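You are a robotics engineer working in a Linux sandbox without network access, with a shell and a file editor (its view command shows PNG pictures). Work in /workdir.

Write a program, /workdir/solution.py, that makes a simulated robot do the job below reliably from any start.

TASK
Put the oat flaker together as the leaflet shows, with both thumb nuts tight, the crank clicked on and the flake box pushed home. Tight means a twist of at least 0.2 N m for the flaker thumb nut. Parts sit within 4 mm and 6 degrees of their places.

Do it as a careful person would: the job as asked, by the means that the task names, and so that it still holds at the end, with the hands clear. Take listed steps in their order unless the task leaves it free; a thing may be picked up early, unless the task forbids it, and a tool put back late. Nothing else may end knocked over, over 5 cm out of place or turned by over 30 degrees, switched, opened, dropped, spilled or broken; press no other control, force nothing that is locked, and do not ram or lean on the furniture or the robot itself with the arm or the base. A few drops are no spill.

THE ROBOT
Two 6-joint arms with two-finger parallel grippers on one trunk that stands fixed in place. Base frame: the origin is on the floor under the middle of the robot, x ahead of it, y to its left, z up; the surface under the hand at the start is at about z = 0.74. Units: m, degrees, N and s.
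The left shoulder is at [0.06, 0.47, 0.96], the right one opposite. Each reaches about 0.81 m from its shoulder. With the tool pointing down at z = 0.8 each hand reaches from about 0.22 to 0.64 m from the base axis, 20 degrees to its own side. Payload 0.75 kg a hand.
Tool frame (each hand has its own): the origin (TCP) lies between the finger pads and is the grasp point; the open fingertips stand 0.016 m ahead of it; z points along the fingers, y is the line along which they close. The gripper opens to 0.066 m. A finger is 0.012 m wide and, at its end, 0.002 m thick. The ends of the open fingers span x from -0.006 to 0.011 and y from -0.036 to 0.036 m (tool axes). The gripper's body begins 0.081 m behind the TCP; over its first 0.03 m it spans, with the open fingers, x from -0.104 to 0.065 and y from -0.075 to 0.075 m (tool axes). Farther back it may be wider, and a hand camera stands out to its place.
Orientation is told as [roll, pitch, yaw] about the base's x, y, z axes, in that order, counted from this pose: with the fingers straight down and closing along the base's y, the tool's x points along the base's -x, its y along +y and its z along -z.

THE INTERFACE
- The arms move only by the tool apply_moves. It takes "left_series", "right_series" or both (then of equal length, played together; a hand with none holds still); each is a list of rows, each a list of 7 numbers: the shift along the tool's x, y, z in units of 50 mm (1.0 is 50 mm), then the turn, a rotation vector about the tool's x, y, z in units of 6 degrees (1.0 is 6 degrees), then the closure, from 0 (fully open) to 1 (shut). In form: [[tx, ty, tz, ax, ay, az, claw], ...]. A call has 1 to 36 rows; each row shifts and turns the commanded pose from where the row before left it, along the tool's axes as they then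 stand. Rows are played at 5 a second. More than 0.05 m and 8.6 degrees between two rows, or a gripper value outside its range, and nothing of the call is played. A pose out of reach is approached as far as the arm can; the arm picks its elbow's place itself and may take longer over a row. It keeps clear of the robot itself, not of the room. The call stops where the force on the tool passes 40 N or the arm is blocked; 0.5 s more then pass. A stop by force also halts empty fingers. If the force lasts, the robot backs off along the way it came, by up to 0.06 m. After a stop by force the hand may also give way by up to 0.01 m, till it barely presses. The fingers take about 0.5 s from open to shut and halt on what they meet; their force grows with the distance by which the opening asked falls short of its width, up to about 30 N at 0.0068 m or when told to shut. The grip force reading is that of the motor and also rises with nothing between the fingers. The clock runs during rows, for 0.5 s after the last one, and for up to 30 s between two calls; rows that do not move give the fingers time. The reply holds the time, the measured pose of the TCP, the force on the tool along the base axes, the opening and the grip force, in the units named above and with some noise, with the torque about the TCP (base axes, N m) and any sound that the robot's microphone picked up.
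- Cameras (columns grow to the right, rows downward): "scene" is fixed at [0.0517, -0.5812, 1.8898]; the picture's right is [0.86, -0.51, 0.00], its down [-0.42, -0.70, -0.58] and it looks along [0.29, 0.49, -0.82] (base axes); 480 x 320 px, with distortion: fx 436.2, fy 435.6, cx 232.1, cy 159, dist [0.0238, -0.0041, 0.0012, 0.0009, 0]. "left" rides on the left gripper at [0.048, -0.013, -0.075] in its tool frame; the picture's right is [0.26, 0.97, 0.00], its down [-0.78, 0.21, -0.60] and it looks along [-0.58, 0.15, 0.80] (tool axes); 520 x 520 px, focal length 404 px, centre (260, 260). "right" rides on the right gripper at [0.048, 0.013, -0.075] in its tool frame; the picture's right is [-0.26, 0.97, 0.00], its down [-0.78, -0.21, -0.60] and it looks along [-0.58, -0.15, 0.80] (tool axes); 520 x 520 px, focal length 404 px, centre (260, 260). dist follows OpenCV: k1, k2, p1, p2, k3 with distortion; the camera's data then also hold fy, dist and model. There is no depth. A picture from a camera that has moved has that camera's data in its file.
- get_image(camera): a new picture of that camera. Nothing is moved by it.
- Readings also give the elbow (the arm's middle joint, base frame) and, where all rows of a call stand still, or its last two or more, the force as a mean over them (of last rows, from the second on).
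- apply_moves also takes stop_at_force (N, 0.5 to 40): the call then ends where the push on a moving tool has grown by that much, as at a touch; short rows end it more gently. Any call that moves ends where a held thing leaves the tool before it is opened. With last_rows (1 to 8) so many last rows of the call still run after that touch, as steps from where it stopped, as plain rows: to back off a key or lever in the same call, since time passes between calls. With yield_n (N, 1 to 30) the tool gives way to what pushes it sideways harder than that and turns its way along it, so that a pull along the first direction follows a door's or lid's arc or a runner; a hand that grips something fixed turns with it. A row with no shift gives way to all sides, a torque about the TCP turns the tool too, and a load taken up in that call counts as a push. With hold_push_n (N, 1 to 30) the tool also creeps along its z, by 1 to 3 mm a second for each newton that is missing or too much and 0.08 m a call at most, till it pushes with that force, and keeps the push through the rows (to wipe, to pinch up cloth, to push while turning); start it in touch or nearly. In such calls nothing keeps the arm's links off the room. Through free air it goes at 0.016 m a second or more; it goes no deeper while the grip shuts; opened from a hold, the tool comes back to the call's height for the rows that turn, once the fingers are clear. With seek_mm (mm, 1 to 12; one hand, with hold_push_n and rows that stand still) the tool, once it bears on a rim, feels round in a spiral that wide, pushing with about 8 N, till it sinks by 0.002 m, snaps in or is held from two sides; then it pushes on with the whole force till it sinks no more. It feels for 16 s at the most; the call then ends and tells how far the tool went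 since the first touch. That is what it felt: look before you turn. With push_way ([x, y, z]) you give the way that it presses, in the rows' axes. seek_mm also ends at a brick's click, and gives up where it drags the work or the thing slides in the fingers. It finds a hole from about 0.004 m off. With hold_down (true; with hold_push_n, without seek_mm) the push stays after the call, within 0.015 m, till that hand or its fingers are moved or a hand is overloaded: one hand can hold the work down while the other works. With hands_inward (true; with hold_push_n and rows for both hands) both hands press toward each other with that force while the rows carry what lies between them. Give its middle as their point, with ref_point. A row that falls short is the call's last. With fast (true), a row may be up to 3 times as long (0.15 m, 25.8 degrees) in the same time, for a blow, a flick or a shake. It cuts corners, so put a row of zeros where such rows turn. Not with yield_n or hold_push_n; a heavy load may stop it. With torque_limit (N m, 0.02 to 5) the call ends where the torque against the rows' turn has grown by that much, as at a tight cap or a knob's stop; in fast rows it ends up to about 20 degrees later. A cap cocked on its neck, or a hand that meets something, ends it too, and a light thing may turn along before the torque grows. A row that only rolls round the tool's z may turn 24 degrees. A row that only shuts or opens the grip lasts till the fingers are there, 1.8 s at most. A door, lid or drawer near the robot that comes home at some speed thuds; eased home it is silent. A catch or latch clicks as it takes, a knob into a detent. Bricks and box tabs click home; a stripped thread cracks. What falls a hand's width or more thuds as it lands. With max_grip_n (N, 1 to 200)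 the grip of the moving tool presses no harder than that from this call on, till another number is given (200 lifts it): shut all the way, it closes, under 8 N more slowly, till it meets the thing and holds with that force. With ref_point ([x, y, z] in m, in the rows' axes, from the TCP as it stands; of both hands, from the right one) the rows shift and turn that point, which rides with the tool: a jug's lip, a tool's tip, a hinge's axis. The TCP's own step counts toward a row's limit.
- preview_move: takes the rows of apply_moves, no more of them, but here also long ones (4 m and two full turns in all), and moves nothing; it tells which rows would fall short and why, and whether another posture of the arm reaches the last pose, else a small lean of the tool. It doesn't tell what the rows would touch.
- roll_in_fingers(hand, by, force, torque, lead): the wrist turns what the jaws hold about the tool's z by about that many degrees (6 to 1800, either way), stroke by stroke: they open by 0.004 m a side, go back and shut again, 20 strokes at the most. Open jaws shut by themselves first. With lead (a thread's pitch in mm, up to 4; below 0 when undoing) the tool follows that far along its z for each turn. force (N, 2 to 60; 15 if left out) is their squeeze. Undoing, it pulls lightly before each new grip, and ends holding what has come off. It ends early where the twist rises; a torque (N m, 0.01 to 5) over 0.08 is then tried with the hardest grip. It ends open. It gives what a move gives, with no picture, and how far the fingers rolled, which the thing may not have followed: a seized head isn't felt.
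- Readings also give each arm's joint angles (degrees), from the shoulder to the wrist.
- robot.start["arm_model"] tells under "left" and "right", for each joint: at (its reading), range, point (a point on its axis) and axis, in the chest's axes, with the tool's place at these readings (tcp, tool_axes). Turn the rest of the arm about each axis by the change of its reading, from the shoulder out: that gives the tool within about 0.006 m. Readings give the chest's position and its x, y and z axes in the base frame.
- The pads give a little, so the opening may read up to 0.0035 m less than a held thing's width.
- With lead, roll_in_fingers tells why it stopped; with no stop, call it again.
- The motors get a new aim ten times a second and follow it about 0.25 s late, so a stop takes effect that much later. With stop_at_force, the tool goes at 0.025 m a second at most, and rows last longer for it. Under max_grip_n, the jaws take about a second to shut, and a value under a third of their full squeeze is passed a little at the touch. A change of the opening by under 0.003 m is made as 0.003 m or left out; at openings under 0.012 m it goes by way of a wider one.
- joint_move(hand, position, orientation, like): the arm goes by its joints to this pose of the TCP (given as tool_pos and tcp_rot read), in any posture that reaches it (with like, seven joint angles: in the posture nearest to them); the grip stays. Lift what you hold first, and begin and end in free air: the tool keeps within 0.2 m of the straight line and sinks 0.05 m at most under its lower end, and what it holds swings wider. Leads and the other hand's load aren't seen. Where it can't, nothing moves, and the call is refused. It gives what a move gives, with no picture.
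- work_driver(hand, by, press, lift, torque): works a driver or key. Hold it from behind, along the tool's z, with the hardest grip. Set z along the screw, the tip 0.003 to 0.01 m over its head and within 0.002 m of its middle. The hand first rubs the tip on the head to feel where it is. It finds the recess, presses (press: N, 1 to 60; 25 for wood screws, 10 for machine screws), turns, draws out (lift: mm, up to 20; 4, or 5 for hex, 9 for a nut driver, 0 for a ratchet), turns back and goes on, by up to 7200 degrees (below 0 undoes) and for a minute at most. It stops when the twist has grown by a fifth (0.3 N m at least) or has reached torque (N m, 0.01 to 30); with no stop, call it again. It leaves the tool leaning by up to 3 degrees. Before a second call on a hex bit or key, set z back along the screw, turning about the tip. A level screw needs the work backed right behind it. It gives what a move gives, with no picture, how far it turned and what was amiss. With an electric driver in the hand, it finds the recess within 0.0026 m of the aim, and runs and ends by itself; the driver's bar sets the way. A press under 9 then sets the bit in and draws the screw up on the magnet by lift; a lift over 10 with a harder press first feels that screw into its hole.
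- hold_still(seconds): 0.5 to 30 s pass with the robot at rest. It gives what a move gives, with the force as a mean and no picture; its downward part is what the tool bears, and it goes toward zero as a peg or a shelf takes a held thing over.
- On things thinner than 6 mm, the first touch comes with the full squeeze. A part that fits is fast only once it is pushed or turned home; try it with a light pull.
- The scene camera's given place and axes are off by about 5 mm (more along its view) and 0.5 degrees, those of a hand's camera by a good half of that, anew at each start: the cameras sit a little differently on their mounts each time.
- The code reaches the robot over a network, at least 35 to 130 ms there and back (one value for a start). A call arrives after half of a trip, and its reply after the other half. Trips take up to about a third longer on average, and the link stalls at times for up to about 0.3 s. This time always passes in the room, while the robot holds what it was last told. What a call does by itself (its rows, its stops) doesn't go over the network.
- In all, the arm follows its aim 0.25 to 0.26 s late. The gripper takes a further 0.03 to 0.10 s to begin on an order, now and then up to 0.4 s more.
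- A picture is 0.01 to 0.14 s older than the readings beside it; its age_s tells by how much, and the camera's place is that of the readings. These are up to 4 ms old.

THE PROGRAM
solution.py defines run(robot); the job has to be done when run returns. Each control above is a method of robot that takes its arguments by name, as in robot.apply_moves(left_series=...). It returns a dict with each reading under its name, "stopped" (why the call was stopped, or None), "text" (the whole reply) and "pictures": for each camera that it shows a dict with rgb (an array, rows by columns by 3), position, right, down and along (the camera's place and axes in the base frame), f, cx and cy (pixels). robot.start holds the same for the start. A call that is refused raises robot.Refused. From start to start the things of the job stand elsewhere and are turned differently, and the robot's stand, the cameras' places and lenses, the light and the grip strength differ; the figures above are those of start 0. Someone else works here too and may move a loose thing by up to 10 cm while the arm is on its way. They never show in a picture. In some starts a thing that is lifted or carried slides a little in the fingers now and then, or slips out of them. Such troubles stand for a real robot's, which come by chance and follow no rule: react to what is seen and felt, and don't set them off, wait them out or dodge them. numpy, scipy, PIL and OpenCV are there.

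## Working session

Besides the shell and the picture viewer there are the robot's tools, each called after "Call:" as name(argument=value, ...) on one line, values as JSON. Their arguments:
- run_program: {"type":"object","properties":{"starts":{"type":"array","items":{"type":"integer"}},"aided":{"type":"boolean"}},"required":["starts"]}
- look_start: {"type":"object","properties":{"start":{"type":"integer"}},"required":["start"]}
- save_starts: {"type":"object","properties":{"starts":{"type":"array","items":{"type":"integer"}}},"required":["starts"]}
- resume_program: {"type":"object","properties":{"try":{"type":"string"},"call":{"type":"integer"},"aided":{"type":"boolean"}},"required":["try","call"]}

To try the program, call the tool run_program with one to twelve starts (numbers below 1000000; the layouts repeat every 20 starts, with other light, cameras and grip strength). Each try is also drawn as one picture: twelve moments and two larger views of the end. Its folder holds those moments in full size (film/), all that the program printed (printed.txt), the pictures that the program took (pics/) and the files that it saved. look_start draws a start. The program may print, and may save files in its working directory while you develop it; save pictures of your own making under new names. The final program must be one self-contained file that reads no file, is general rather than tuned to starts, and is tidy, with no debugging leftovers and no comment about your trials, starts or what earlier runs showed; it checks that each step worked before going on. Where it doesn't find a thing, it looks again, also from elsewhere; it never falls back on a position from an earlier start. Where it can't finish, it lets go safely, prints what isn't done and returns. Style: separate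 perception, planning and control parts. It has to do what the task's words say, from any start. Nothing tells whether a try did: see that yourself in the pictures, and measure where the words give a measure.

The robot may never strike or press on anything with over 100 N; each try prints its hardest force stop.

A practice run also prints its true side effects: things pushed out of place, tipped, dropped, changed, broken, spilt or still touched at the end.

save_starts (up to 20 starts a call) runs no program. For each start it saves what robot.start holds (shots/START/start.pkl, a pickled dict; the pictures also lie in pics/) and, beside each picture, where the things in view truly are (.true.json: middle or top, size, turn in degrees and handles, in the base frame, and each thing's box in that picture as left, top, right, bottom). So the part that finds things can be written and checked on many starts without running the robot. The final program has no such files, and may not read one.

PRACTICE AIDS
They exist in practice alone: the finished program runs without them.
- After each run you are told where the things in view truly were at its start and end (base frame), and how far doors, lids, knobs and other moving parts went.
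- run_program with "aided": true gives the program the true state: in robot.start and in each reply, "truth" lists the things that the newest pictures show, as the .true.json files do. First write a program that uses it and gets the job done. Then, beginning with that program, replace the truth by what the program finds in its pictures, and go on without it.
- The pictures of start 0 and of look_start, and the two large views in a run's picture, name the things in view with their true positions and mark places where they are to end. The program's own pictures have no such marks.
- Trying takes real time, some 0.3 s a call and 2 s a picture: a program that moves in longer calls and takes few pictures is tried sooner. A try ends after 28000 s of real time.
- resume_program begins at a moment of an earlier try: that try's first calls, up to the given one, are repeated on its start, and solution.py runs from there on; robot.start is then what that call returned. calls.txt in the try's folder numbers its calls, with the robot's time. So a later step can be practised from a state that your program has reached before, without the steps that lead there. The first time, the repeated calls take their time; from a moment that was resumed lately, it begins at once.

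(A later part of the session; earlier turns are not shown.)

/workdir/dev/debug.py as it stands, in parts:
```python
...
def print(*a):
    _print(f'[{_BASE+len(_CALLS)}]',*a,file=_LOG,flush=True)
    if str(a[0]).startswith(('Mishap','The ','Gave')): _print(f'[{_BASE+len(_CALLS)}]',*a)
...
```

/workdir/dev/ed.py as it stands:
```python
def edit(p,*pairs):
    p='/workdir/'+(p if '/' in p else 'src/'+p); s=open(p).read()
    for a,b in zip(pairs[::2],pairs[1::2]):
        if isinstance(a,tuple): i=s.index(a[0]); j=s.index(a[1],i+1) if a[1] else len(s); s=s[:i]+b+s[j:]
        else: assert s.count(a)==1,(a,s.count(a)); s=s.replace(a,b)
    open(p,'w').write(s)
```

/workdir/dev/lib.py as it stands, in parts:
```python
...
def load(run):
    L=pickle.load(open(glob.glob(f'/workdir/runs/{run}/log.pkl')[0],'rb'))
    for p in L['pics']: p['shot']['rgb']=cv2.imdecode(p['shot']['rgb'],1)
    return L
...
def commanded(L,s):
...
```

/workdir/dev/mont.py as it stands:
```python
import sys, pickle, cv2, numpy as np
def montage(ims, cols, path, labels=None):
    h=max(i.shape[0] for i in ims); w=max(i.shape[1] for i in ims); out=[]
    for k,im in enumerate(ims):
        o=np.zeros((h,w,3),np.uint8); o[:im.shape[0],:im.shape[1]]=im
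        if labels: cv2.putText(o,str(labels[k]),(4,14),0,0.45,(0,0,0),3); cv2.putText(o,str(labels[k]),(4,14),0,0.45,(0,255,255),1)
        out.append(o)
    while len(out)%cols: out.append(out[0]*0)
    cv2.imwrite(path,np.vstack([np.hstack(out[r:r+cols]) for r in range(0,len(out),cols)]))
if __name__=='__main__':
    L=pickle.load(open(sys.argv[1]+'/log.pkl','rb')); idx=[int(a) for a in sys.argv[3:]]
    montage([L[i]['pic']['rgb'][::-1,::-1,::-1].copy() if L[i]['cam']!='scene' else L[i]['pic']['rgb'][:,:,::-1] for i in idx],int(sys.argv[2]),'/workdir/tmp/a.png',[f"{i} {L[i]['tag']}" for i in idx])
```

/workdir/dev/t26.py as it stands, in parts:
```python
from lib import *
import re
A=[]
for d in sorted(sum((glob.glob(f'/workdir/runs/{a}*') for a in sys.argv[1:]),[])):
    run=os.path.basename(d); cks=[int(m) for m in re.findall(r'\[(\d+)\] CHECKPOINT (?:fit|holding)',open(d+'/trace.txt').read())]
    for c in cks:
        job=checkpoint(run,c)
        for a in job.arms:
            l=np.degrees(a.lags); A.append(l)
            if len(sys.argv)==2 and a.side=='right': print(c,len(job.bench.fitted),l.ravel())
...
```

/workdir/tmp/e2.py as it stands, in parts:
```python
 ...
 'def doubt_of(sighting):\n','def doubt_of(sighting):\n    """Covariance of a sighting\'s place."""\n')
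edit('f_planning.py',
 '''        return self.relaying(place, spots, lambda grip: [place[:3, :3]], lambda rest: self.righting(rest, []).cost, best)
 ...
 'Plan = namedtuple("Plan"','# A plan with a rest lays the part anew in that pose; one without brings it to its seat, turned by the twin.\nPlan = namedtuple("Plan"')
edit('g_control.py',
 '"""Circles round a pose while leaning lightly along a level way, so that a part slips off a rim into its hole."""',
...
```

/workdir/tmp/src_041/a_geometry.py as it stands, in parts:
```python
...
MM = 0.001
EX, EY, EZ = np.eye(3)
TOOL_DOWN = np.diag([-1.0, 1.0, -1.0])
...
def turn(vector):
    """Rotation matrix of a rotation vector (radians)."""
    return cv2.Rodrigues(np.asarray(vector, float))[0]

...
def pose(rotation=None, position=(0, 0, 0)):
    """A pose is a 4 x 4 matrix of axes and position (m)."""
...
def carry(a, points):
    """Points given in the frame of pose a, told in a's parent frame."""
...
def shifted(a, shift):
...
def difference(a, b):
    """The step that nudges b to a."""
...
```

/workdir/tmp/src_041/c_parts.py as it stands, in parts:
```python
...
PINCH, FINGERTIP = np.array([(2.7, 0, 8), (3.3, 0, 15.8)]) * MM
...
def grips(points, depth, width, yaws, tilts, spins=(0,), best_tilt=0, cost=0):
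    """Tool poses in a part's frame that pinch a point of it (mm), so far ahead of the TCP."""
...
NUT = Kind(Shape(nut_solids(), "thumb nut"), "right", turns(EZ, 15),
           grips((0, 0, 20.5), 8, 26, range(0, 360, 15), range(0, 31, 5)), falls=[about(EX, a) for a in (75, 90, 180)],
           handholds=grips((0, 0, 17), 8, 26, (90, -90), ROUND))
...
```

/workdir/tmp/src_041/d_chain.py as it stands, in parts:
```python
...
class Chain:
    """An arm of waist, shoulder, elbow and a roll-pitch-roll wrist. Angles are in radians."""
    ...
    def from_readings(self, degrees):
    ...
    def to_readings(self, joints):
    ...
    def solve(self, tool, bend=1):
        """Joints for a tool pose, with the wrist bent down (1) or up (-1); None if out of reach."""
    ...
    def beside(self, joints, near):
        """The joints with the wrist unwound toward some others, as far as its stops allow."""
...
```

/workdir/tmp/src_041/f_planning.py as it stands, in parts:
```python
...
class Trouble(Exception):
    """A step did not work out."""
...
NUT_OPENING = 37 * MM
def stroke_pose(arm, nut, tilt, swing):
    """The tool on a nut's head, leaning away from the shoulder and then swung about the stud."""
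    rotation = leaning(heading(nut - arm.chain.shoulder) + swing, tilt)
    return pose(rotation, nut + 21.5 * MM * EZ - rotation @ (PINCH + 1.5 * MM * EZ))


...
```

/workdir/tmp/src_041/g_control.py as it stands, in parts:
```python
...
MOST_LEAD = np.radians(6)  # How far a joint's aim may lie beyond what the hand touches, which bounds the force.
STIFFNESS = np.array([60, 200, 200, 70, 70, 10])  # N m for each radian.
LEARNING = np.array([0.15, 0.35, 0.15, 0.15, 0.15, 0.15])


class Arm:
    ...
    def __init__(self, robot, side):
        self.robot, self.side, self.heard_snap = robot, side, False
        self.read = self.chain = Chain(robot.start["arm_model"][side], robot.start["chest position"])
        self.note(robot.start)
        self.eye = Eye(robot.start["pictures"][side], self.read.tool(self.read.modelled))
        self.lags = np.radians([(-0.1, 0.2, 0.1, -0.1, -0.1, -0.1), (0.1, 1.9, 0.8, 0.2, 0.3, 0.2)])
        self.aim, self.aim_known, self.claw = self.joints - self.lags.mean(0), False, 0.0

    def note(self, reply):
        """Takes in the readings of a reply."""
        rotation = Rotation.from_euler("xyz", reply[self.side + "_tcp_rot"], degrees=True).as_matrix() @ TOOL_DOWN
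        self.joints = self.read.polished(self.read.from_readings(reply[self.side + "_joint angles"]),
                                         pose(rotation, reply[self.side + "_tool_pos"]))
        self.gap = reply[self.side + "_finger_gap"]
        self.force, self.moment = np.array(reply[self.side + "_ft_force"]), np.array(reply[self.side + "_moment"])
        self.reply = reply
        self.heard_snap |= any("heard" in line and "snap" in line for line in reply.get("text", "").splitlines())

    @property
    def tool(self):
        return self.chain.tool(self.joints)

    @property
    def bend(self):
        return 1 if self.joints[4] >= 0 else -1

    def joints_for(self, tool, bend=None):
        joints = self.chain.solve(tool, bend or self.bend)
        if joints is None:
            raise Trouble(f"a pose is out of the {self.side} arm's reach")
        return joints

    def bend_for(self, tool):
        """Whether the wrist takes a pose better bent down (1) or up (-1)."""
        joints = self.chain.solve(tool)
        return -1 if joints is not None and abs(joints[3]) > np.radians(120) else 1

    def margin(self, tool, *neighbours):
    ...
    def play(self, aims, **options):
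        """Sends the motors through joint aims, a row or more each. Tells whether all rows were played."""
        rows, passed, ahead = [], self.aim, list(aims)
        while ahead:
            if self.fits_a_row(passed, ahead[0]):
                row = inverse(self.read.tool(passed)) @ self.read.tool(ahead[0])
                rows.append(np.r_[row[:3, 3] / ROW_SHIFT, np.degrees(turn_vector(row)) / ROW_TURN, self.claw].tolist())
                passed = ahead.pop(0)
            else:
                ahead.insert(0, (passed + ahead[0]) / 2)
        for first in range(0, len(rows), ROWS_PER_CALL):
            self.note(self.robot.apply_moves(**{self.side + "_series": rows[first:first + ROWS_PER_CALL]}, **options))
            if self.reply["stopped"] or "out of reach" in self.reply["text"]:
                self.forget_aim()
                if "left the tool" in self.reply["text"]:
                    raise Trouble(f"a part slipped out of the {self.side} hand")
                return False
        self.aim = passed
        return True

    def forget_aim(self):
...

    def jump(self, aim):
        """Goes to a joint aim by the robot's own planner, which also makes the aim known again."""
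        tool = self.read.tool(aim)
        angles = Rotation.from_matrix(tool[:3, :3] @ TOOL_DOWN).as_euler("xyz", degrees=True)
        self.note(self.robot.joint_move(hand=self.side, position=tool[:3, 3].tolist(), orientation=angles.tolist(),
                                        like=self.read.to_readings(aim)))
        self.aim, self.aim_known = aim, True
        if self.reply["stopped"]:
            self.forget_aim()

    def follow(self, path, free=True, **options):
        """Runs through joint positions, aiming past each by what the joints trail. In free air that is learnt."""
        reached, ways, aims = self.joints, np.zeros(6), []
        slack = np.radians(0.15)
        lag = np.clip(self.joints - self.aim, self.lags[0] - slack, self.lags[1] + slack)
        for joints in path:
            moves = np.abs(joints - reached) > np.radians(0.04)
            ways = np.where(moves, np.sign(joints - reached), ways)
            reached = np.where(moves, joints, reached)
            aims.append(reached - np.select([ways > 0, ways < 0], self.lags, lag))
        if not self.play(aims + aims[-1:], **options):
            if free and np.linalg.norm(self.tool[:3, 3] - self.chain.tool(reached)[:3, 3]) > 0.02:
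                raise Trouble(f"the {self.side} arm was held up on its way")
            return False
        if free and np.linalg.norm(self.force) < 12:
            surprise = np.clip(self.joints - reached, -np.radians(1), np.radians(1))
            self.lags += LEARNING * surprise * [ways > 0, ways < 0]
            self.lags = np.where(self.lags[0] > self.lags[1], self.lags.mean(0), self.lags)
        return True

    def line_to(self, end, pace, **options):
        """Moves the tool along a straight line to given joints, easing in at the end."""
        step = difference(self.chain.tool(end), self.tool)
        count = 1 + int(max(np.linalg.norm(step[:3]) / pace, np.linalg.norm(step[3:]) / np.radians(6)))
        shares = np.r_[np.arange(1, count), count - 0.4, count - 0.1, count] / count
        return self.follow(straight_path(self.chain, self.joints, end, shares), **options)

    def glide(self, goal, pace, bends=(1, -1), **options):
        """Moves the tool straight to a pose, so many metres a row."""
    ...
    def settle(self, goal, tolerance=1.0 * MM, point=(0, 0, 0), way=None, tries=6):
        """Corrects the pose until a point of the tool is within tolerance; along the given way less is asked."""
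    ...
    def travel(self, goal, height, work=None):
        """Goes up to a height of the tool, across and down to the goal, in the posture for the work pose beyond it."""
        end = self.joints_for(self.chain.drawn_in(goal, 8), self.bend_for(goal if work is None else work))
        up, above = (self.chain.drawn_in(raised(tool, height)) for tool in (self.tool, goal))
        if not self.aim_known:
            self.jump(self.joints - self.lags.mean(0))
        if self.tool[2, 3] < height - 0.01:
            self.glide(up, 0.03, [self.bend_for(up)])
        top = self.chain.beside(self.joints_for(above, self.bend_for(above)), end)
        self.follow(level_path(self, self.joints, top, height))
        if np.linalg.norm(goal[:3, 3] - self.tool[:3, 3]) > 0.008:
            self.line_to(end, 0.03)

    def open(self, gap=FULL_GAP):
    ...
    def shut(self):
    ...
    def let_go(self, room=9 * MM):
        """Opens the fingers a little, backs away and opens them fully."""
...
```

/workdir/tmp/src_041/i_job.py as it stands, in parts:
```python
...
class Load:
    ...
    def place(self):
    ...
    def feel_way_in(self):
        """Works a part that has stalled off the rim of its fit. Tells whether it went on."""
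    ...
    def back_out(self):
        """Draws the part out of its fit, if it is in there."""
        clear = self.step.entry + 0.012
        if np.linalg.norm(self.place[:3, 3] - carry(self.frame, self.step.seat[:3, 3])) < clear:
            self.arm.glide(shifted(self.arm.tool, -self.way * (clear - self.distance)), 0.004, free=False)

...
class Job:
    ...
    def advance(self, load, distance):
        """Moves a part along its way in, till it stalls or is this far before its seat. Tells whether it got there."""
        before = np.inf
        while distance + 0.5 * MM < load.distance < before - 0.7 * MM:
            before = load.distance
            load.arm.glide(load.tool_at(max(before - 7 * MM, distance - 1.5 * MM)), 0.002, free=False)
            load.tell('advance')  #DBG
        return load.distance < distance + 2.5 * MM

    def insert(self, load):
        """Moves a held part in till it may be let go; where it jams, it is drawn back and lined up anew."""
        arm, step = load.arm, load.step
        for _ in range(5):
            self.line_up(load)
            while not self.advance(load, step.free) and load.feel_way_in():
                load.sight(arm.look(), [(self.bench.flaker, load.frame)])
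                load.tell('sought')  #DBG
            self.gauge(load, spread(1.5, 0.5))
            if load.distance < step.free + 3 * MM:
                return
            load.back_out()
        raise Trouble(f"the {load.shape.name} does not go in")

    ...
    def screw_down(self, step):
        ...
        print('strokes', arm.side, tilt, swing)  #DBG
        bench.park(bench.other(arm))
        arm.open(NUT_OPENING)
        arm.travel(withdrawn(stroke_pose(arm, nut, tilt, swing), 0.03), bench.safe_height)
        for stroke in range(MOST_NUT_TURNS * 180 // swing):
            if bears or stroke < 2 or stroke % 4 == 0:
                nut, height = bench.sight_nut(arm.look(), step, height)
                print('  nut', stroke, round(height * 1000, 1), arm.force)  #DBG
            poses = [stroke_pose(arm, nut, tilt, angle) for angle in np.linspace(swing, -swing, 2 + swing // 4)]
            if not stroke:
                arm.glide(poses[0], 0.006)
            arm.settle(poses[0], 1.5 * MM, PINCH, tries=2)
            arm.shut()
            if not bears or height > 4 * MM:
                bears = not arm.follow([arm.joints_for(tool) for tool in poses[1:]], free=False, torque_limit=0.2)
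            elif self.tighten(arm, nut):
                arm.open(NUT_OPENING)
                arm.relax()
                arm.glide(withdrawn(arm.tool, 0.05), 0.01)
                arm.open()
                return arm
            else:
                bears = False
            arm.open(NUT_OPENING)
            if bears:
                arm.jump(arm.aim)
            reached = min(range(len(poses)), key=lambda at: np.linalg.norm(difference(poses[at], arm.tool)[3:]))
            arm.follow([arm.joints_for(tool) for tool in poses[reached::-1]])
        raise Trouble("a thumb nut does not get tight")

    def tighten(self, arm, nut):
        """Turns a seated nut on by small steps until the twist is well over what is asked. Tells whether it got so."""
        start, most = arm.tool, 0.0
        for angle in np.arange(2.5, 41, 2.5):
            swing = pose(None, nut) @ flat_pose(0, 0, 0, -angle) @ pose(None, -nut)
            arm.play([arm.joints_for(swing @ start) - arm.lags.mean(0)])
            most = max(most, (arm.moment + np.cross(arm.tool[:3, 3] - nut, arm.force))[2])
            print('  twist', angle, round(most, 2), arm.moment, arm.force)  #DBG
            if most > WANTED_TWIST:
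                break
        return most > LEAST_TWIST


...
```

```bash
cd /workdir && grep -n "Mishap\|Gave up\|plan \|strokes" runs/041_start75/trace.txt | cut -c1-130; grep "gauged\|advance\|lined" runs/041_start75/trace.txt | tail -8 | cut -c1-120; cd dev; python t26.py 041_start75 | head -24 | cut -c1-130
```

```text
47:[81] plan short roller cost 75 width 30 gap 52 pick z [ 0.06  0.34 -0.94] x-100 m13 put z [ 0.32  0.35 -0.88] x-82 m6 
100:[119] plan long roller cost 40 width 30 gap 52 pick z [-0. -0. -1.] x-100 m15 put z [ 0.77  0.01 -0.64] x-89 m10 
157:[162] plan bearing block cost 15 width 25 gap 47 pick z [-0.17 -0.   -0.98] x1 m8 put z [ 0.17  0.   -0.98] x-179 m10 
210:[204] plan bearing block cost -8 width 25 gap 47 pick z [-0.  0. -1.] x0 m18 put z [ 0.  0. -1.] x-179 m18 
264:[247] plan cover cost 1 width 46 gap 66 pick z [ 0.09  0.   -1.  ] x-180 m20 put z [ 0.09  0.   -1.  ] x-179 m13 
313:[285] plan thumb nut cost 55 width 26 gap 48 pick z [ 0.07  0.49 -0.87] x-98 m12 put z [ 0.24  0.44 -0.87] x-119 m10 
348:[319] strokes left 0 90
386:[414] plan thumb nut cost 45 width 26 gap 48 pick z [ 0.18 -0.47 -0.87] x111 m30 put z [ 0.43  0.26 -0.87] x-149 m11 
421:[451] strokes left 25 65
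438:[549] Mishap: the thumb nut is not seen on its stud.
447:[576] Mishap: the left camera cannot be brought to look at [ 0.41 -0.17  0.74].
455:[583] strokes left 30 50
486:[635] plan hopper cost 58 width 58 gap 66 pick z [-0.    0.57 -0.82] x90 m19 put z [-0.06 -0.57 -0.82] x-96 m12 
534:[685] plan crank cost 30 width 6 gap 27 pick z [ 0.26 -0.02 -0.97] x175 m24 put z [ 0.04  0.42 -0.91] x-96 m15 
598:[811] Mishap: the crank does not click on.
738:[929] plan crank cost 90 width 6 gap 27 pick z [-0.13  0.51 -0.85] x84 m7 put z [ 0.05  0.42 -0.91] x83 m16 
740:[934] Mishap: the crank is no longer where it was.
807:[990] Mishap: no way to hold the crank was found.
866:[1040] Mishap: no way to hold the crank was found.
891:[1075] Mishap: no way to hold the crank was found.
950:[1125] Mishap: no way to hold the crank was found.
1009:[1175] Mishap: no way to hold the crank was found.
1068:[1227] Mishap: no way to hold the crank was found.
1069:[1227] Gave up, as no way to hold the crank was found. Not fitted: crank, flake box.
[710]   gauged [-21.8 -38.8  35.6  -0.7   0.7  -0.6] [1.2 0.9 0.7]
[713]   gauged [ -0.1 -31.5  -1.6  -0.5  -0.1  -0.1] [-5.1 -3.3 -1.3]
[717]   lined up [ -0.7 -31.   -0.3  -0.4   0.3   0.1] [-0.7 -0.1  0. ]
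[718]   advance [ -2.5 -22.7 -12.7   0.6   0.8  -0. ] [ 8.   5.6 -2.8]
[719]   advance [ -4.5 -15.1 -14.2   0.8   1.1  -0.2] [ 7.6  4.1 -4.3]
[720]   advance [ -5.   -8.1 -14.2   0.7   1.   -0.1] [ 7.5  4.2 -5.3]
[721]   advance [ -4.9  -2.2 -14.4   1.1   1.2  -0.2] [ 2.9  1.3 -4.1]
[723]   gauged [ -4.7  -1.7 -13.9   1.4   1.4  -0.1] [ 2.9  1.3 -4.1]
75 0 [-0.06  0.6  -0.03 -0.12  0.03 -0.18  0.11  1.87  0.57  0.24  0.26  0.21]
94 0 [-0.06  0.36  0.07 -0.22  0.03 -0.16  0.08  2.19  0.75  0.22  0.18  0.14]
115 1 [-0.01  0.75  0.09 -0.22  0.09 -0.06  0.08  2.31  0.67  0.09  0.37  0.14]
132 1 [-0.01  0.41 -0.02 -0.19  0.04 -0.1   0.1   2.21  0.87  0.14  0.41  0.13]
154 2 [ 0.01  0.64 -0.01 -0.11  0.13 -0.36  0.1   2.49  0.72  0.58  0.44  0.13]
175 2 [ 0.01  0.45 -0.09 -0.07  0.15 -0.33  0.12  2.02  0.76  0.58  0.44  0.11]
199 3 [-0.02  0.4  -0.11 -0.07  0.15 -0.42  0.13  2.02  0.63  0.6   0.57  0.11]
217 3 [-0.02  0.4  -0.13 -0.1   0.12 -0.42  0.21  1.64  0.66  0.6   0.57  0.12]
242 4 [-0.01  0.41 -0.17 -0.1   0.12 -0.39  0.21  1.64  0.65  0.5   0.56  0.04]
261 4 [-0.01  0.41 -0.09 -0.09  0.12 -0.28  0.26  1.39  0.63  0.5   0.56  0.02]
281 5 [-0.01  0.3  -0.13 -0.09  0.12 -0.3   0.26  1.39  0.58  0.4   0.65  0.01]
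299 5 [ 0.11 -0.03 -0.09 -1.05  0.13 -0.14  0.29  1.21  0.66  0.29  0.35  1.1 ]
411 6 [ 0.14  0.21 -0.16 -0.74  0.27  0.    0.31  1.46  0.7   0.06  0.36  0.76]
430 6 [ 0.07  0.14  0.15 -0.55 -0.2  -0.17  0.24  1.65  0.96  0.21  0.07  0.69]
041_start75 632 7 left [-0.42  1.   -0.74 -0.36  0.34 -0.21  0.07  2.13  0.03  0.01  0.98  0.19]
632 7 [ 0.08  0.35  0.05 -0.32 -0.2  -0.1   0.25  1.23  1.05  0.15  0.23  0.28]
655 7 [ 0.08  0.35  0.05 -0.32 -0.2  -0.1   0.25  1.23  1.05  0.15  0.23  0.28]
677 8 [ 0.12  0.27  0.05 -0.32 -0.2  -0.1   0.25  1.23  0.98  0.1   0.29  0.29]
703 8 [ 0.11  0.2  -0.07 -0.29 -0.04 -0.29  0.2   1.48  0.82  0.07  0.37  0.22]
[[-0.42 -0.05 -0.74 -1.05 -0.23 -0.42 -0.13  1.    0.03 -0.02  0.05 -0.17]
 [-0.38 -0.05 -0.55 -0.94 -0.22 -0.42 -0.1   1.02  0.18 -0.01  0.06 -0.12]
 [-0.3  -0.04 -0.17 -0.6  -0.2  -0.4  -0.06  1.17  0.49  0.04  0.1   0.01]
 [-0.07  0.29 -0.03 -0.18 -0.05 -0.18  0.1   1.64  0.75  0.14  0.34  0.15]
 [ 0.11  0.79  0.1  -0.06  0.18 -0.05  0.27  2.35  1.    0.58  0.59  0.71]
```

```bash
cd /workdir && python - <<'E'
from dev.ed import edit
edit('g_control.py',
'''LEARNING = np.array([0.15, 0.35, 0.15, 0.15, 0.15, 0.15])
''','''# Where the joints come to rest, counted from their aims, after turning forward and after turning back.
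USUAL_LAGS = np.radians([(-0.1, 0.2, 0.1, -0.1, -0.1, -0.1), (0.1, 1.9, 0.8, 0.2, 0.3, 0.2)])
LAG_RANGE, LEARNING = np.radians([0.4, 1.1, 0.6, 0.5, 0.5, 0.5]), np.array([0.15, 0.35, 0.15, 0.15, 0.15, 0.15])
''',
'''        self.lags = np.radians([(-0.1, 0.2, 0.1, -0.1, -0.1, -0.1), (0.1, 1.9, 0.8, 0.2, 0.3, 0.2)])
''','''        self.lags = USUAL_LAGS
''',
('    def jump(self, aim):','    def follow(self'),
'''    def renew_aim(self):
        """Gives the motors their aim outright: rows only tell steps, whose small errors add up, and a stop loses it."""
        aim = self.aim if self.aim_known else self.joints - self.lags.mean(0)
        tool = self.read.tool(aim)
        angles = Rotation.from_matrix(tool[:3, :3] @ TOOL_DOWN).as_euler("xyz", degrees=True)
        self.note(self.robot.joint_move(hand=self.side, position=tool[:3, 3].tolist(), orientation=angles.tolist(),
                                        like=self.read.to_readings(aim)))
        self.aim, self.aim_known = aim, True
        if self.reply["stopped"]:
            self.forget_aim()

''',
'''            self.lags += LEARNING * surprise * [ways > 0, ways < 0]
            self.lags = np.where(self.lags[0] > self.lags[1], self.lags.mean(0), self.lags)
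''','''            lags = self.lags + LEARNING * surprise * [ways > 0, ways < 0]
            lags = np.clip(lags, USUAL_LAGS - LAG_RANGE, USUAL_LAGS + LAG_RANGE)
            self.lags = np.where(lags[0] > lags[1], lags.mean(0), lags)
''',
'''        if not self.aim_known:
            self.jump(self.joints - self.lags.mean(0))
        if self.tool''','''        if self.claw < 1 or not self.aim_known:
            self.renew_aim()
        if self.tool''',
'''.tolist())
        self.jump(self.joints - self.lags.mean(0))
''','''.tolist())
        self.forget_aim()
        self.renew_aim()
''')
E
cat dev/ed.py; grep -n "jump" src/*.py dev/debug.py dev/*.py | head; sed -n 84,104p src/g_control.py
```

```text
def edit(p,*pairs):
    p='/workdir/'+(p if '/' in p else 'src/'+p); s=open(p).read()
    for a,b in zip(pairs[::2],pairs[1::2]):
        if isinstance(a,tuple): i=s.index(a[0]); j=s.index(a[1],i+1) if a[1] else len(s); s=s[:i]+b+s[j:]
        else: assert s.count(a)==1,(a,s.count(a)); s=s.replace(a,b)
    open(p,'w').write(s)
src/i_job.py:380:                arm.jump(arm.aim)
dev/ex10.py:3:    arm.claw=1-.038/FULL_GAP; arm.jump(arm.joints-arm.lags.mean(0))
dev/ex10.py:19:            if not ok: tight=1; arm.open(.038); arm.jump(arm.aim)
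dev/ex6.py:4:    arm.jump(arm.joints_for(pose(leaning(0,25),(.36,.15,.98))))
dev/ex7.py:5:        q0=arm.joints_for(P); arm.jump(q0-3*sg); arm.jump(q0); print(np.degrees(q0))
dev/ex7.py:10:        series('samejump',lambda i: arm.jump(q0))
dev/ex7.py:14:        series('jump2',lambda i: (arm.jump(q0-2*sg),arm.jump(q0)))
dev/ex7.py:15:        series('jump6',lambda i: (arm.jump(q0-6*sg),arm.jump(q0)))
dev/ex7.py:16:        series('stopf',lambda i: (arm.jump(q0-2*sg),arm.play([q0],stop_at_force=30)))
dev/ex8.py:23:        arm.jump(arm.joints-arm.lags.mean(0))
                    raise Trouble(f"a part slipped out of the {self.side} hand")
                return False
        self.aim = passed
        return True

    def forget_aim(self):
        self.aim, self.aim_known = self.joints.copy(), False

    def renew_aim(self):
        """Gives the motors their aim outright: rows only tell steps, whose small errors add up, and a stop loses it."""
        aim = self.aim if self.aim_known else self.joints - self.lags.mean(0)
        tool = self.read.tool(aim)
        angles = Rotation.from_matrix(tool[:3, :3] @ TOOL_DOWN).as_euler("xyz", degrees=True)
        self.note(self.robot.joint_move(hand=self.side, position=tool[:3, 3].tolist(), orientation=angles.tolist(),
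                                        like=self.read.to_readings(aim)))
        self.aim, self.aim_known = aim, True
        if self.reply["stopped"]:
            self.forget_aim()

    def follow(self, path, free=True, **options):
        """Runs through joint positions, aiming past each by what the joints trail. In free air that is learnt."""
```

```bash
cd /workdir && python - <<'E'
from dev.ed import edit
edit('g_control.py',
('    def renew_aim(self):','    def follow(self'),
'''    def renew_aim(self):
        """Aims the motors outright where the arm is: the small errors of rows add up, and a stop loses the aim."""
        aim = self.chain.beside(self.joints - self.lags.mean(0), self.joints)
        tool = self.read.tool(aim)
        angles = Rotation.from_matrix(tool[:3, :3] @ TOOL_DOWN).as_euler("xyz", degrees=True)
        try:
            self.note(self.robot.joint_move(hand=self.side, position=tool[:3, 3].tolist(), orientation=angles.tolist(),
                                            like=self.read.to_readings(aim)))
        except self.robot.Refused:
            print('REFUSED renew')  #DBG
            if self.aim_known:
                return
            raise
        self.aim, self.aim_known = aim, True
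        if self.reply["stopped"]:
            self.forget_aim()

''')
edit('i_job.py',
'''    @property
    def distance(self):
        return (carry(self.frame, self.step.seat[:3, 3]) - self.place[:3, 3]) @ self.way
''','''    @property
    def to_seat(self):
        return carry(self.frame, self.step.seat[:3, 3]) - self.place[:3, 3]

    @property
    def distance(self):
        return self.to_seat @ self.way

    @property
    def is_in_line(self):
        return np.linalg.norm(np.cross(self.to_seat, self.way)) < 7 * MM
''',
'''        if np.linalg.norm(self.place[:3, 3] - carry(self.frame, self.step.seat[:3, 3])) < clear:
''','''        if np.linalg.norm(self.to_seat) < clear:
''',
'''        while distance + 0.5 * MM < load.distance < before - 0.7 * MM:
''','''        while load.is_in_line and distance + 0.5 * MM < load.distance < before - 0.7 * MM:
''',
'''            while not self.advance(load, step.free) and load.feel_way_in():
''','''            while not self.advance(load, step.free) and load.is_in_line and load.feel_way_in():
''',
'''            if load.distance < step.free + 3 * MM:
''','''            if load.is_in_line and load.distance < step.free + 3 * MM:
''',
('            poses = [stroke_pose(arm, nut, tilt, angle)','    def tighten('),
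'''            poses = [stroke_pose(arm, nut, tilt, angle) for angle in np.linspace(swing, -swing, 2 + swing // 4)]
            self.grip_nut(arm, poses[0])
            if not bears or height > 4 * MM:
                bears = not arm.follow([arm.joints_for(tool) for tool in poses[1:]], free=False, torque_limit=0.2)
            elif self.tighten(arm, nut):
                arm.let_go(NUT_OPENING - arm.gap)
                return arm
            else:
                bears = False
            self.swing_back(arm, poses)
        raise Trouble("a thumb nut does not get tight")

    def grip_nut(self, arm, tool):
        arm.glide(tool, 0.006)
        arm.settle(tool, 1.5 * MM, PINCH, tries=2)
        arm.shut()
        if abs(arm.gap - NUT.grips[0].width) > 4 * MM:
            raise Trouble("the fingers have missed the thumb nut")

    def swing_back(self, arm, poses):
        """Opens the fingers and takes them back to the first pose of a stroke, lifted over the cover's collar."""
        arm.open(NUT_OPENING)
        for lift in (6 * MM, 15 * MM):
            arm.renew_aim()
            reached = min(range(len(poses)), key=lambda at: np.linalg.norm(difference(poses[at], arm.tool)[3:]))
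            path = [arm.joints_for(shifted(tool, lift * EZ)) for tool in [poses[reached], *poses[reached::-1]]]
            if arm.follow(path, torque_limit=0.3):
                return
        raise Trouble("the fingers have caught on the flaker")

''')
edit('f_planning.py','nut + 21.5 * MM * EZ','nut + 22.5 * MM * EZ')
E
grep -n "CHECKPOINT fit" runs/041_start75/trace.txt | sed -n 6,7p;  grep -n "CHECKPOINT fit" runs/041_start77/trace.txt | sed -n 6,7p; W=170 ./tr.sh 041_start92 735 830 "track|search|cam " | head -50
```

```text
305:[281] CHECKPOINT fit thumb nut
379:[411] CHECKPOINT fit thumb nut
326:[319] CHECKPOINT fit thumb nut
397:[448] CHECKPOINT fit thumb nut
[735] pic152 track flake box q0.74 s178 at [473.6 392.5 744.6] 7.5 [0.3 0.8 -0.3 -0.1 0.1 0.2]
[740] at grip [0.74 0.81 0.55 0.19 -0.1 0.03]
[743] pic153 track flake box q0.55 s206 at [471.3 393.2 793.1] 7.6 [-0.9 -0. -0.3 0.1 -0.4 0.2]
[743] held [3.13 0.08 -1.01 -0.08 -0.14 0.15] gap 0.053
[743] CHECKPOINT holding
[746] >> apply_moves left hand out of reach, approached as far as the arm can: row 3 (row 3: the arm can't take that pose from this posture; short by 0.018 m and 2.0 degr
[746] Mishap: the left arm was held up on its way.
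[762] pic154 track flaker q0.63 s506 at [442.1 40.7 738.5] -1.7 [0.4 0. -1.5 -0. -0.4 0.1]
[764] pic155 track flake box q0.72 s131 at [469.2 387.4 746.6] 7.5 [-1.3 -4.2 0.1 -0. -0.2 -0.]
[764] pic155 track flake box q0.41 s78 at [471.5 388.3 743.8] -172.1 [-0.8 -3.2 0.1 -0.1 0.3 1.1]
[764] loose [('flake box', [470, 387, 746])]
[764] direct left 44 righting 44
[764] plan flake box cost 44 width 53 gap 66 pick z [0.64 0.08 -0.76] x-172 m17 put z [0.64 -0.02 -0.77] x178 m27 
[768] pic156 track flake box q0.63 s137 at [472.3 388.2 744.9] 7.2 [2.6 0.8 -0.7 0.1 -0.4 -0.3]
[770] pic157 track flake box q0.65 s173 at [472.1 389. 744.8] 7.3 [-0.3 0.8 -0. -0.1 -0. 0.1]
[776] at grip [0.83 -1.06 -0.36 0.03 -0.28 -0.09]
[779] pic158 track flake box q0.54 s206 at [471.4 389.3 792.5] 7.4 [-0.1 0.1 -0.7 0.1 -0.3 0.2]
[779] held [1.24 0.15 -0.76 -0.18 -0.22 -0.4] gap 0.053
[779] CHECKPOINT holding
[782] >> apply_moves left hand out of reach, approached as far as the arm can: row 3 (row 3: the arm can't take that pose from this posture; short by 0.016 m and 2.0 degr
[782] Mishap: the left arm was held up on its way.
[798] pic159 track flaker q0.64 s511 at [441.6 41.3 737.9] -1.7 [0.1 0.6 -2.1 0.1 -0.3 -0.]
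[800] pic160 track flake box q0.69 s126 at [471.5 386.4 745.8] 7.9 [1.8 -1.1 0.2 0.3 -0.1 0.4]
[800] pic160 track flake box q0.42 s81 at [473.8 387.5 743.1] -171.8 [1.5 -3.9 -0.5 0.3 0.3 1.3]
[800] loose [('flake box', [472, 387, 745])]
[800] direct left 56 righting 56
[800] plan flake box cost 56 width 53 gap 66 pick z [0.64 0.09 -0.76] x-172 m17 put z [0.64 -0.02 -0.77] x178 m27 
[804] pic161 track flake box q0.66 s127 at [473.6 386.5 744.9] 7.5 [1.8 -0.1 -0.1 -0.2 -0.2 -0.5]
[806] pic162 track flake box q0.61 s143 at [473.7 387. 744.3] 7.5 [0.1 0.5 -0.5 -0.2 0. 0.]
[813] at grip [-0.33 -1. -0.41 0.03 0.14 -0.31]
[816] pic163 track flake box q0.57 s216 at [473.6 386.6 790.6] 8.1 [0.4 0.4 0.2 -0.1 -0.7 0.5]
[816] held [0.08 0.39 -0.41 -0.54 -0.57 -0.68] gap 0.053
[816] CHECKPOINT holding
[819] >> apply_moves left hand out of reach, approached as far as the arm can: row 3 (row 3: the arm can't take that pose from this posture; short by 0.018 m and 2.0 degr
[819] Mishap: the left arm was held up on its way.
[823] >> apply_moves left hand out of reach, approached as far as the arm can: row 6 (row 6: the arm can't take that pose from this posture; short by 0.024 m and 3.0 degr
[823] Mishap: the left arm was held up on its way.
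```

```bash
cd /workdir/dev && cat > t29.py <<'E'
from lib import *
# joints along the commanded rows of one call
run,s,c=sys.argv[1],sys.argv[2],int(sys.argv[3])
L=load(run); ch=Chain(L['start']['arm_model'][s],L['start']['chest position'])
prev=None
for i,C,r in commanded(L,s):
    if i==c: break
    prev=(C,r)
C,r0=prev; print('before',np.degrees(ch.from_readings(r0[s+'_joint angles'])),C[:3,3])
for k,row in enumerate([np.zeros(7)]+L['calls'][c-1][1][s+'_series']):
    C=C@pose(turn(np.radians(row[3:6])*6),np.array(row[:3])*.05)
    print(k,C[:3,3]*1000,np.degrees(ch.solve(C,1)),np.degrees(ch.solve(C,-1))[3:])
print('after',np.degrees(ch.from_readings(r[s+'_joint angles'])),r[s+'_tool_pos'],r['stopped']); print([l for l in r['text'].splitlines() if 'reach' in l])
print(np.degrees(ch.low),np.degrees(ch.high))
E
python t29.py 041_start92 left 746; python t29.py 041_start92 left 823; grep -h "out of reach" ../runs/0{37,40,41}*/trace.txt | cut -c1-130 | wc -l;  grep  "out of reach" ../runs/0{37,40,41}*/trace.txt | cut -c9-60,100-200
```

```text
before [-22.5  -67.47 127.88 -66.18 -20.84  50.05] [0.44 0.38 0.84]
0 [443.33 382.9  843.91] [ -22.34  -68.82  127.54  113.54   20.81 -129.57] [-66.46 -20.81  50.43]
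1 [441.37 383.67 870.12] [ -17.64  -75.3   129.33  127.69   12.14 -142.66] [-52.31 -12.14  37.34]
2 [443.31 383.95 899.84] [ -13.83  -80.86  128.52  141.93    3.73 -155.9 ] [-38.07  -3.73  24.1 ]
3 [442.45 385.23 927.01] [-11.54 -85.53 126.41 -23.84   4.69  10.87] [ 156.16   -4.69 -169.13]
4 [442.06 386.28 954.65] [-11.26 -89.28 122.94  -9.61  13.1   -2.36] [170.39 -13.1  177.64]
5 [441.56 384.82 982.92] [-13.46 -92.08 118.68   4.62  21.52 -15.59] [-175.38  -21.52  164.41]
6 [ 441.68  385.   1011.73] [-17.29 -93.95 114.37  18.86  29.93 -28.83] [-161.14  -29.93  151.17]
7 [ 441.72  384.83 1029.16] [-20.33 -94.64 112.05  27.4   34.98 -36.77] [-152.6   -34.98  143.23]
8 [ 441.72  384.66 1037.88] [-22.01 -94.88 111.02  31.67  37.5  -40.74] [-148.33  -37.5   139.26]
9 [ 441.71  384.59 1040.79] [-22.59 -94.94 110.7   33.09  38.35 -42.06] [-146.91  -38.35  137.94]
10 [ 441.71  384.59 1040.79] [-22.59 -94.94 110.7   33.09  38.35 -42.06] [-146.91  -38.35  137.94]
after [-13.2  -81.37 128.78 -47.98  -1.04  34.25] [0.4362, 0.384, 0.8959] None
["left hand out of reach, approached as far as the arm can: row 3 (row 3: the arm can't take that pose from this posture; short by 0.018 m and 2.0 degrees)"]
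[-175.   -182.77   -9.22 -174.98 -105.04 -175.05] [175.    -8.77 166.78 175.02 125.96 174.95]
before [-24.5  -94.27 107.58  33.12  43.96 -42.15] [0.44 0.38 1.06]
0 [ 441.89  379.46 1056.28] [-24.64 -94.5  107.03  33.73  43.81 -42.63] [-146.27  -43.81  137.37]
1 [ 440.25  382.21 1021.12] [-19.28 -93.81 111.7   21.72  35.2  -31.87] [-158.28  -35.2   148.13]
2 [439.33 382.23 990.69] [-15.31 -92.36 116.28   9.9   26.76 -21.2 ] [-170.1   -26.76  158.8 ]
3 [438.43 381.78 960.73] [-12.82 -89.95 120.83  -1.93  18.31 -10.54] [178.07 -18.31 169.46]
4 [437.76 380.95 931.37] [-12.07 -86.54 124.84 -13.76   9.87   0.12] [ 166.24   -9.87 -179.88]
5 [436.95 377.5  902.54] [-13.48 -82.15 127.8  -25.59   1.42  10.79] [ 154.41   -1.42 -169.21]
6 [437.2  376.33 874.08] [ -16.14  -76.82  129.37  142.59    7.02 -158.55] [-37.41  -7.02  21.45]
7 [441.12 374.07 848.27] [ -20.03  -70.61  128.81  130.76   15.46 -147.89] [-49.24 -15.46  32.11]
8 [441.7  373.33 831.13] [ -22.74  -66.45  127.89  123.66   20.53 -141.49] [-56.34 -20.53  38.51]
9 [442.01 372.98 822.55] [ -24.16  -64.24  127.18  120.11   23.06 -138.29] [-59.89 -23.06  41.71]
10 [442.12 372.87 819.68] [ -24.63  -63.49  126.9   118.93   23.91 -137.22] [-61.07 -23.91  42.78]
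11 [442.12 372.87 819.68] [ -24.63  -63.49  126.9   118.93   23.91 -137.22] [-61.07 -23.91  42.78]
after [-13.8  -81.87 127.78  -7.58   1.56  -7.55] [0.4355, 0.3769, 0.8999] None
["left hand out of reach, approached as far as the arm can: row 6 (row 6: the arm can't take that pose from this posture; short by 0.024 m and 3.0 degrees)"]
[-175.   -182.77   -9.22 -174.98 -105.04 -175.05] [175.    -8.77 166.78 175.02 125.96 174.95]
13
037_start52/trace.txt:[780]   >> apply_moves left hahe arm can: row 8 (row 8: the arm would meet the robot's body; short by 0.009 m and 0.0 degrees)
037_start55/trace.txt:[745]   >> apply_moves left hahe arm can: row 8 (row 8: the arm would meet the robot's body; short by 0.006 m and 0.0 degrees)
037_start58/trace.txt:[787]   >> apply_moves left hahe arm can: row 4 (row 4: the arm can't take that pose from this posture; short by 0.016 m and 2.0 de
040_start65/trace.txt:[801]   >> apply_moves left hahe arm can: row 9 (row 9: the arm would meet the robot's body; short by 0.003 m and 0.0 degrees)
040_start71/trace.txt:[413]   >> apply_moves left hahe arm can: row 1 (row 1: the arm can't take that pose from this posture; short by 0.0 m and 3.0 degr
041_start72/trace.txt:[746]   >> apply_moves left hahe arm can: row 3 (row 3: the arm can't take that pose from this posture; short by 0.018 m and 2.0 de
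041_start72/trace.txt:[812]   >> apply_moves left hahe arm can: row 8 (row 8: the arm would meet the robot's body; short by 0.006 m and 0.0 degrees)
041_start92/trace.txt:[746]   >> apply_moves left hahe arm can: row 3 (row 3: the arm can't take that pose from this posture; short by 0.018 m and 2.0 de
041_start92/trace.txt:[782]   >> apply_moves left hahe arm can: row 3 (row 3: the arm can't take that pose from this posture; short by 0.016 m and 2.0 de
041_start92/trace.txt:[819]   >> apply_moves left hahe arm can: row 3 (row 3: the arm can't take that pose from this posture; short by 0.018 m and 2.0 de
041_start92/trace.txt:[823]   >> apply_moves left hahe arm can: row 6 (row 6: the arm can't take that pose from this posture; short by 0.024 m and 3.0 de
041_start92/trace.txt:[930]   >> apply_moves left hahe arm can: row 7 (row 7: the arm would meet the robot's body; short by 0.01 m and 0.0 degrees)
041_start98/trace.txt:[769]   >> apply_moves left hahe arm can: row 9 (row 9: the arm would meet the robot's body; short by 0.004 m and 0.0 degrees)
```

```bash
cd /workdir && python - <<'E'
from dev.ed import edit
edit('g_control.py',
('    def renew_aim(self):','    def follow(self'),
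'''    def jump(self, joints):
        """Goes a short way by the robot's own planner, which also makes the aim known again."""
        aim = self.chain.beside(joints - self.lags.mean(0), joints)
        tool = self.read.tool(aim)
        angles = Rotation.from_matrix(tool[:3, :3] @ TOOL_DOWN).as_euler("xyz", degrees=True)
        self.note(self.robot.joint_move(hand=self.side, position=tool[:3, 3].tolist(), orientation=angles.tolist(),
                                        like=self.read.to_readings(aim)))
        self.aim, self.aim_known = aim, True
        if self.reply["stopped"]:
            self.forget_aim()

    def renew_aim(self):
        """Aims the motors anew where the arm is, since a stop loses the aim and the small errors of rows add up."""
        try:
            self.jump(self.joints)
        except self.robot.Refused:
            print('REFUSED renew')  #DBG
            if not self.aim_known:
                raise

''',
'''            if free and np.linalg.norm(self.tool[:3, 3] - self.chain.tool(reached)[:3, 3]) > 0.02:
                raise Trouble(f"the {self.side} arm was held up on its way")
            return False
''','''            is_far = np.linalg.norm(self.tool[:3, 3] - self.chain.tool(reached)[:3, 3]) > 0.02
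            return free and is_far and self.go_on(path)
''',
'''    def line_to(self''','''    def go_on(self, path):
        """Finishes a path on which the rows have stalled at a straight wrist, which only a move by joints can pass."""
        beyond = [joints for joints in path if joints[4] * np.sign(path[-1][4]) > NEARLY_STRAIGHT]
        if self.reply["stopped"] or abs(self.joints[4]) > NEARLY_STRAIGHT or not 0 < len(beyond) < len(path):
            raise Trouble(f"the {self.side} arm was held up on its way")
        self.jump(beyond[0])
        return self.follow(beyond)

    def line_to(self''',
'''STIFFNESS = ''','''NEARLY_STRAIGHT = np.radians(8)
STIFFNESS = ''')
E
grep -n "CHECKPOINT fit" runs/041_start92/trace.txt | sed -n 10,11p; cat dev/res.py dev/one.py; grep -n "jump\|joint_move" dev/debug.py
```

```text
569:[724] CHECKPOINT fit flake box
# res.py RUN:CK[:CALL],RUN:CK[:CALL].. [devfile..]  (CALL later than the checkpoint: the part of that step counts as dropped)
import sys,glob,base64,zlib,pickle
sys.path.insert(0,'/workdir'); from build import source
s=source(False,[f'/workdir/dev/{a}.py' for a in sys.argv[2:]]+['/workdir/dev/debug.py'])+'\nimport base64,zlib\n'
for case in sys.argv[1].split(','):
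    run,ck,*later=case.split(':'); call=int((later or [ck])[0])
    calls=pickle.load(open(f'/workdir/runs/{run}/log.pkl','rb'))['calls']
    base=int(open(f'/workdir/runs/{run}/trace.txt').readline()[1:].split(']')[0])-1 if 'resume' in open(f'/workdir/runs/{run}/trace.txt').readline() else 0
    t=[c[2]['t'] for c in calls[:call-base] if 't' in c[2]][-1]; print(case,t)
    s+=f"_CASES.append(({t},{bool(later)},{call},zlib.decompress(base64.b64decode({base64.b64encode(zlib.compress(open(f'/workdir/runs/{run}/ck_{ck}.pkl','rb').read()))!r}))))\n"
open('/workdir/solution.py','w').write(s); print(len(s))
# dev only: fit just the next part
def experiment(job,load):
    step=LEAFLET[len(job.bench.fitted)]
    job.persist(lambda again: job.fit(step,again or job.part_at_frame)); job.clear_hands()
```

```bash
cd /workdir && python dev/res.py 041_start75:411,041_start77:448,041_start92:724 one
```

```text
041_start75:411 763.8
041_start77:448 769.0
041_start92:724 1277.8
296000
```

Call:
resume_program(try="041_start75", call=411)

```text
start 75: the program ran to its end; ended at 1149 s after 199 calls; force stops 0; side effects: none; picture: runs/042_start75/film.png
truly, at the start (base frame, m): short-axle roller middle [0.551, -0.14, 0.759], turned -147.0 degrees; long-axle roller middle [0.484, -0.144, 0.759], turned 147.0 degrees; bearing block middle [0.339, 0.341, 0.758], turned -90.0 degrees; bearing block middle [0.338, 0.406, 0.758], turned -90.0 degrees; flaker cover middle [0.433, 0.363, 0.755], turned -90.0 degrees; hopper middle [0.538, 0.352, 0.78], turned 0.0 degrees; flake box middle [0.446, 0.461, 0.77], turned -90.0 degrees; flaker thumb nut middle [0.373, -0.2, 0.757], turned -100.0 degrees; flaker thumb nut middle [0.319, -0.191, 0.757], turned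 -100.0 degrees; crank middle [0.378, -0.127, 0.755], turned 170.0 degrees; flaker parts tray middle [0.438, 0.401, 0.745], turned -90.0 degrees; oat flaker frame middle [0.475, 0.13, 0.817], turned -90.0 degrees; flaker fittings tray middle [0.437, -0.151, 0.745], turned -100.0 degrees
truly, at the end (base frame, m): short-axle roller middle [0.451, 0.059, 0.832], turned 1.0 degrees; bearing block middle [0.435, 0.098, 0.851], turned 91.0 degrees; bearing block middle [0.437, 0.023, 0.851], turned 91.0 degrees; flaker cover middle [0.436, 0.061, 0.876], turned -89.0 degrees; hopper middle [0.538, 0.352, 0.78], turned 0.0 degrees; flake box middle [0.446, 0.461, 0.77], turned -90.0 degrees; flaker thumb nut middle [0.475, 0.025, 0.886], turned -25.0 degrees; flaker thumb nut middle [0.396, 0.097, 0.886], turned -148.0 degrees; crank middle [0.378, -0.127, 0.755], turned 170.0 degrees; brown gift box lid flap middle [0.415, -0.489, 0.741], turned to 0.0 degrees (shut 90.0, open 0.0); flaker parts tray middle [0.438, 0.401, 0.745], turned -90.0 degrees; brown gift box left lid wing middle [0.315, -0.582, 0.741], turned to 0.0 degrees (shut 90.0, open 0.0); brown gift box lid middle [0.415, -0.585, 0.741], turned to 0.0 degrees (shut 90.0, open 0.0); brown gift box right lid wing middle [0.515, -0.582, 0.741], turned to 0.0 degrees (shut 90.0, open 0.0); brown gift box left back ear middle [0.305, -0.686, 0.741], turned to 0.0 degrees (shut 90.0, open 0.0); brown gift box back wall middle [0.415, -0.686, 0.741], turned to -0.0 degrees (shut 90.0, open 0.0)
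truly, parts that move: brown gift box lid flap turns from 90 (shut) to 0 (open) degrees: 0 at the start, 0 to 0 on the way, 0 at the end; brown gift box lid turns from 90 (shut) to 0 (open) degrees: 0 at the start, 0 to 0 on the way, 0 at the end; brown gift box left lid wing turns from 90 (shut) to 0 (open) degrees: 0 at the start, 0 to 0 on the way, 0 at the end; brown gift box left back ear turns from 90 (shut) to 0 (open) degrees: 0 at the start, 0 to 0 on the way, 0 at the end; brown gift box back wall turns from 90 (shut) to 0 (open) degrees: -0 at the start, -0 to -0 on the way, -0 at the end; brown gift box right lid wing turns from 90 (shut) to 0 (open) degrees: 0 at the start, 0 to 0 on the way, 0 at the end
real 471s cpu 15s pics 19
```

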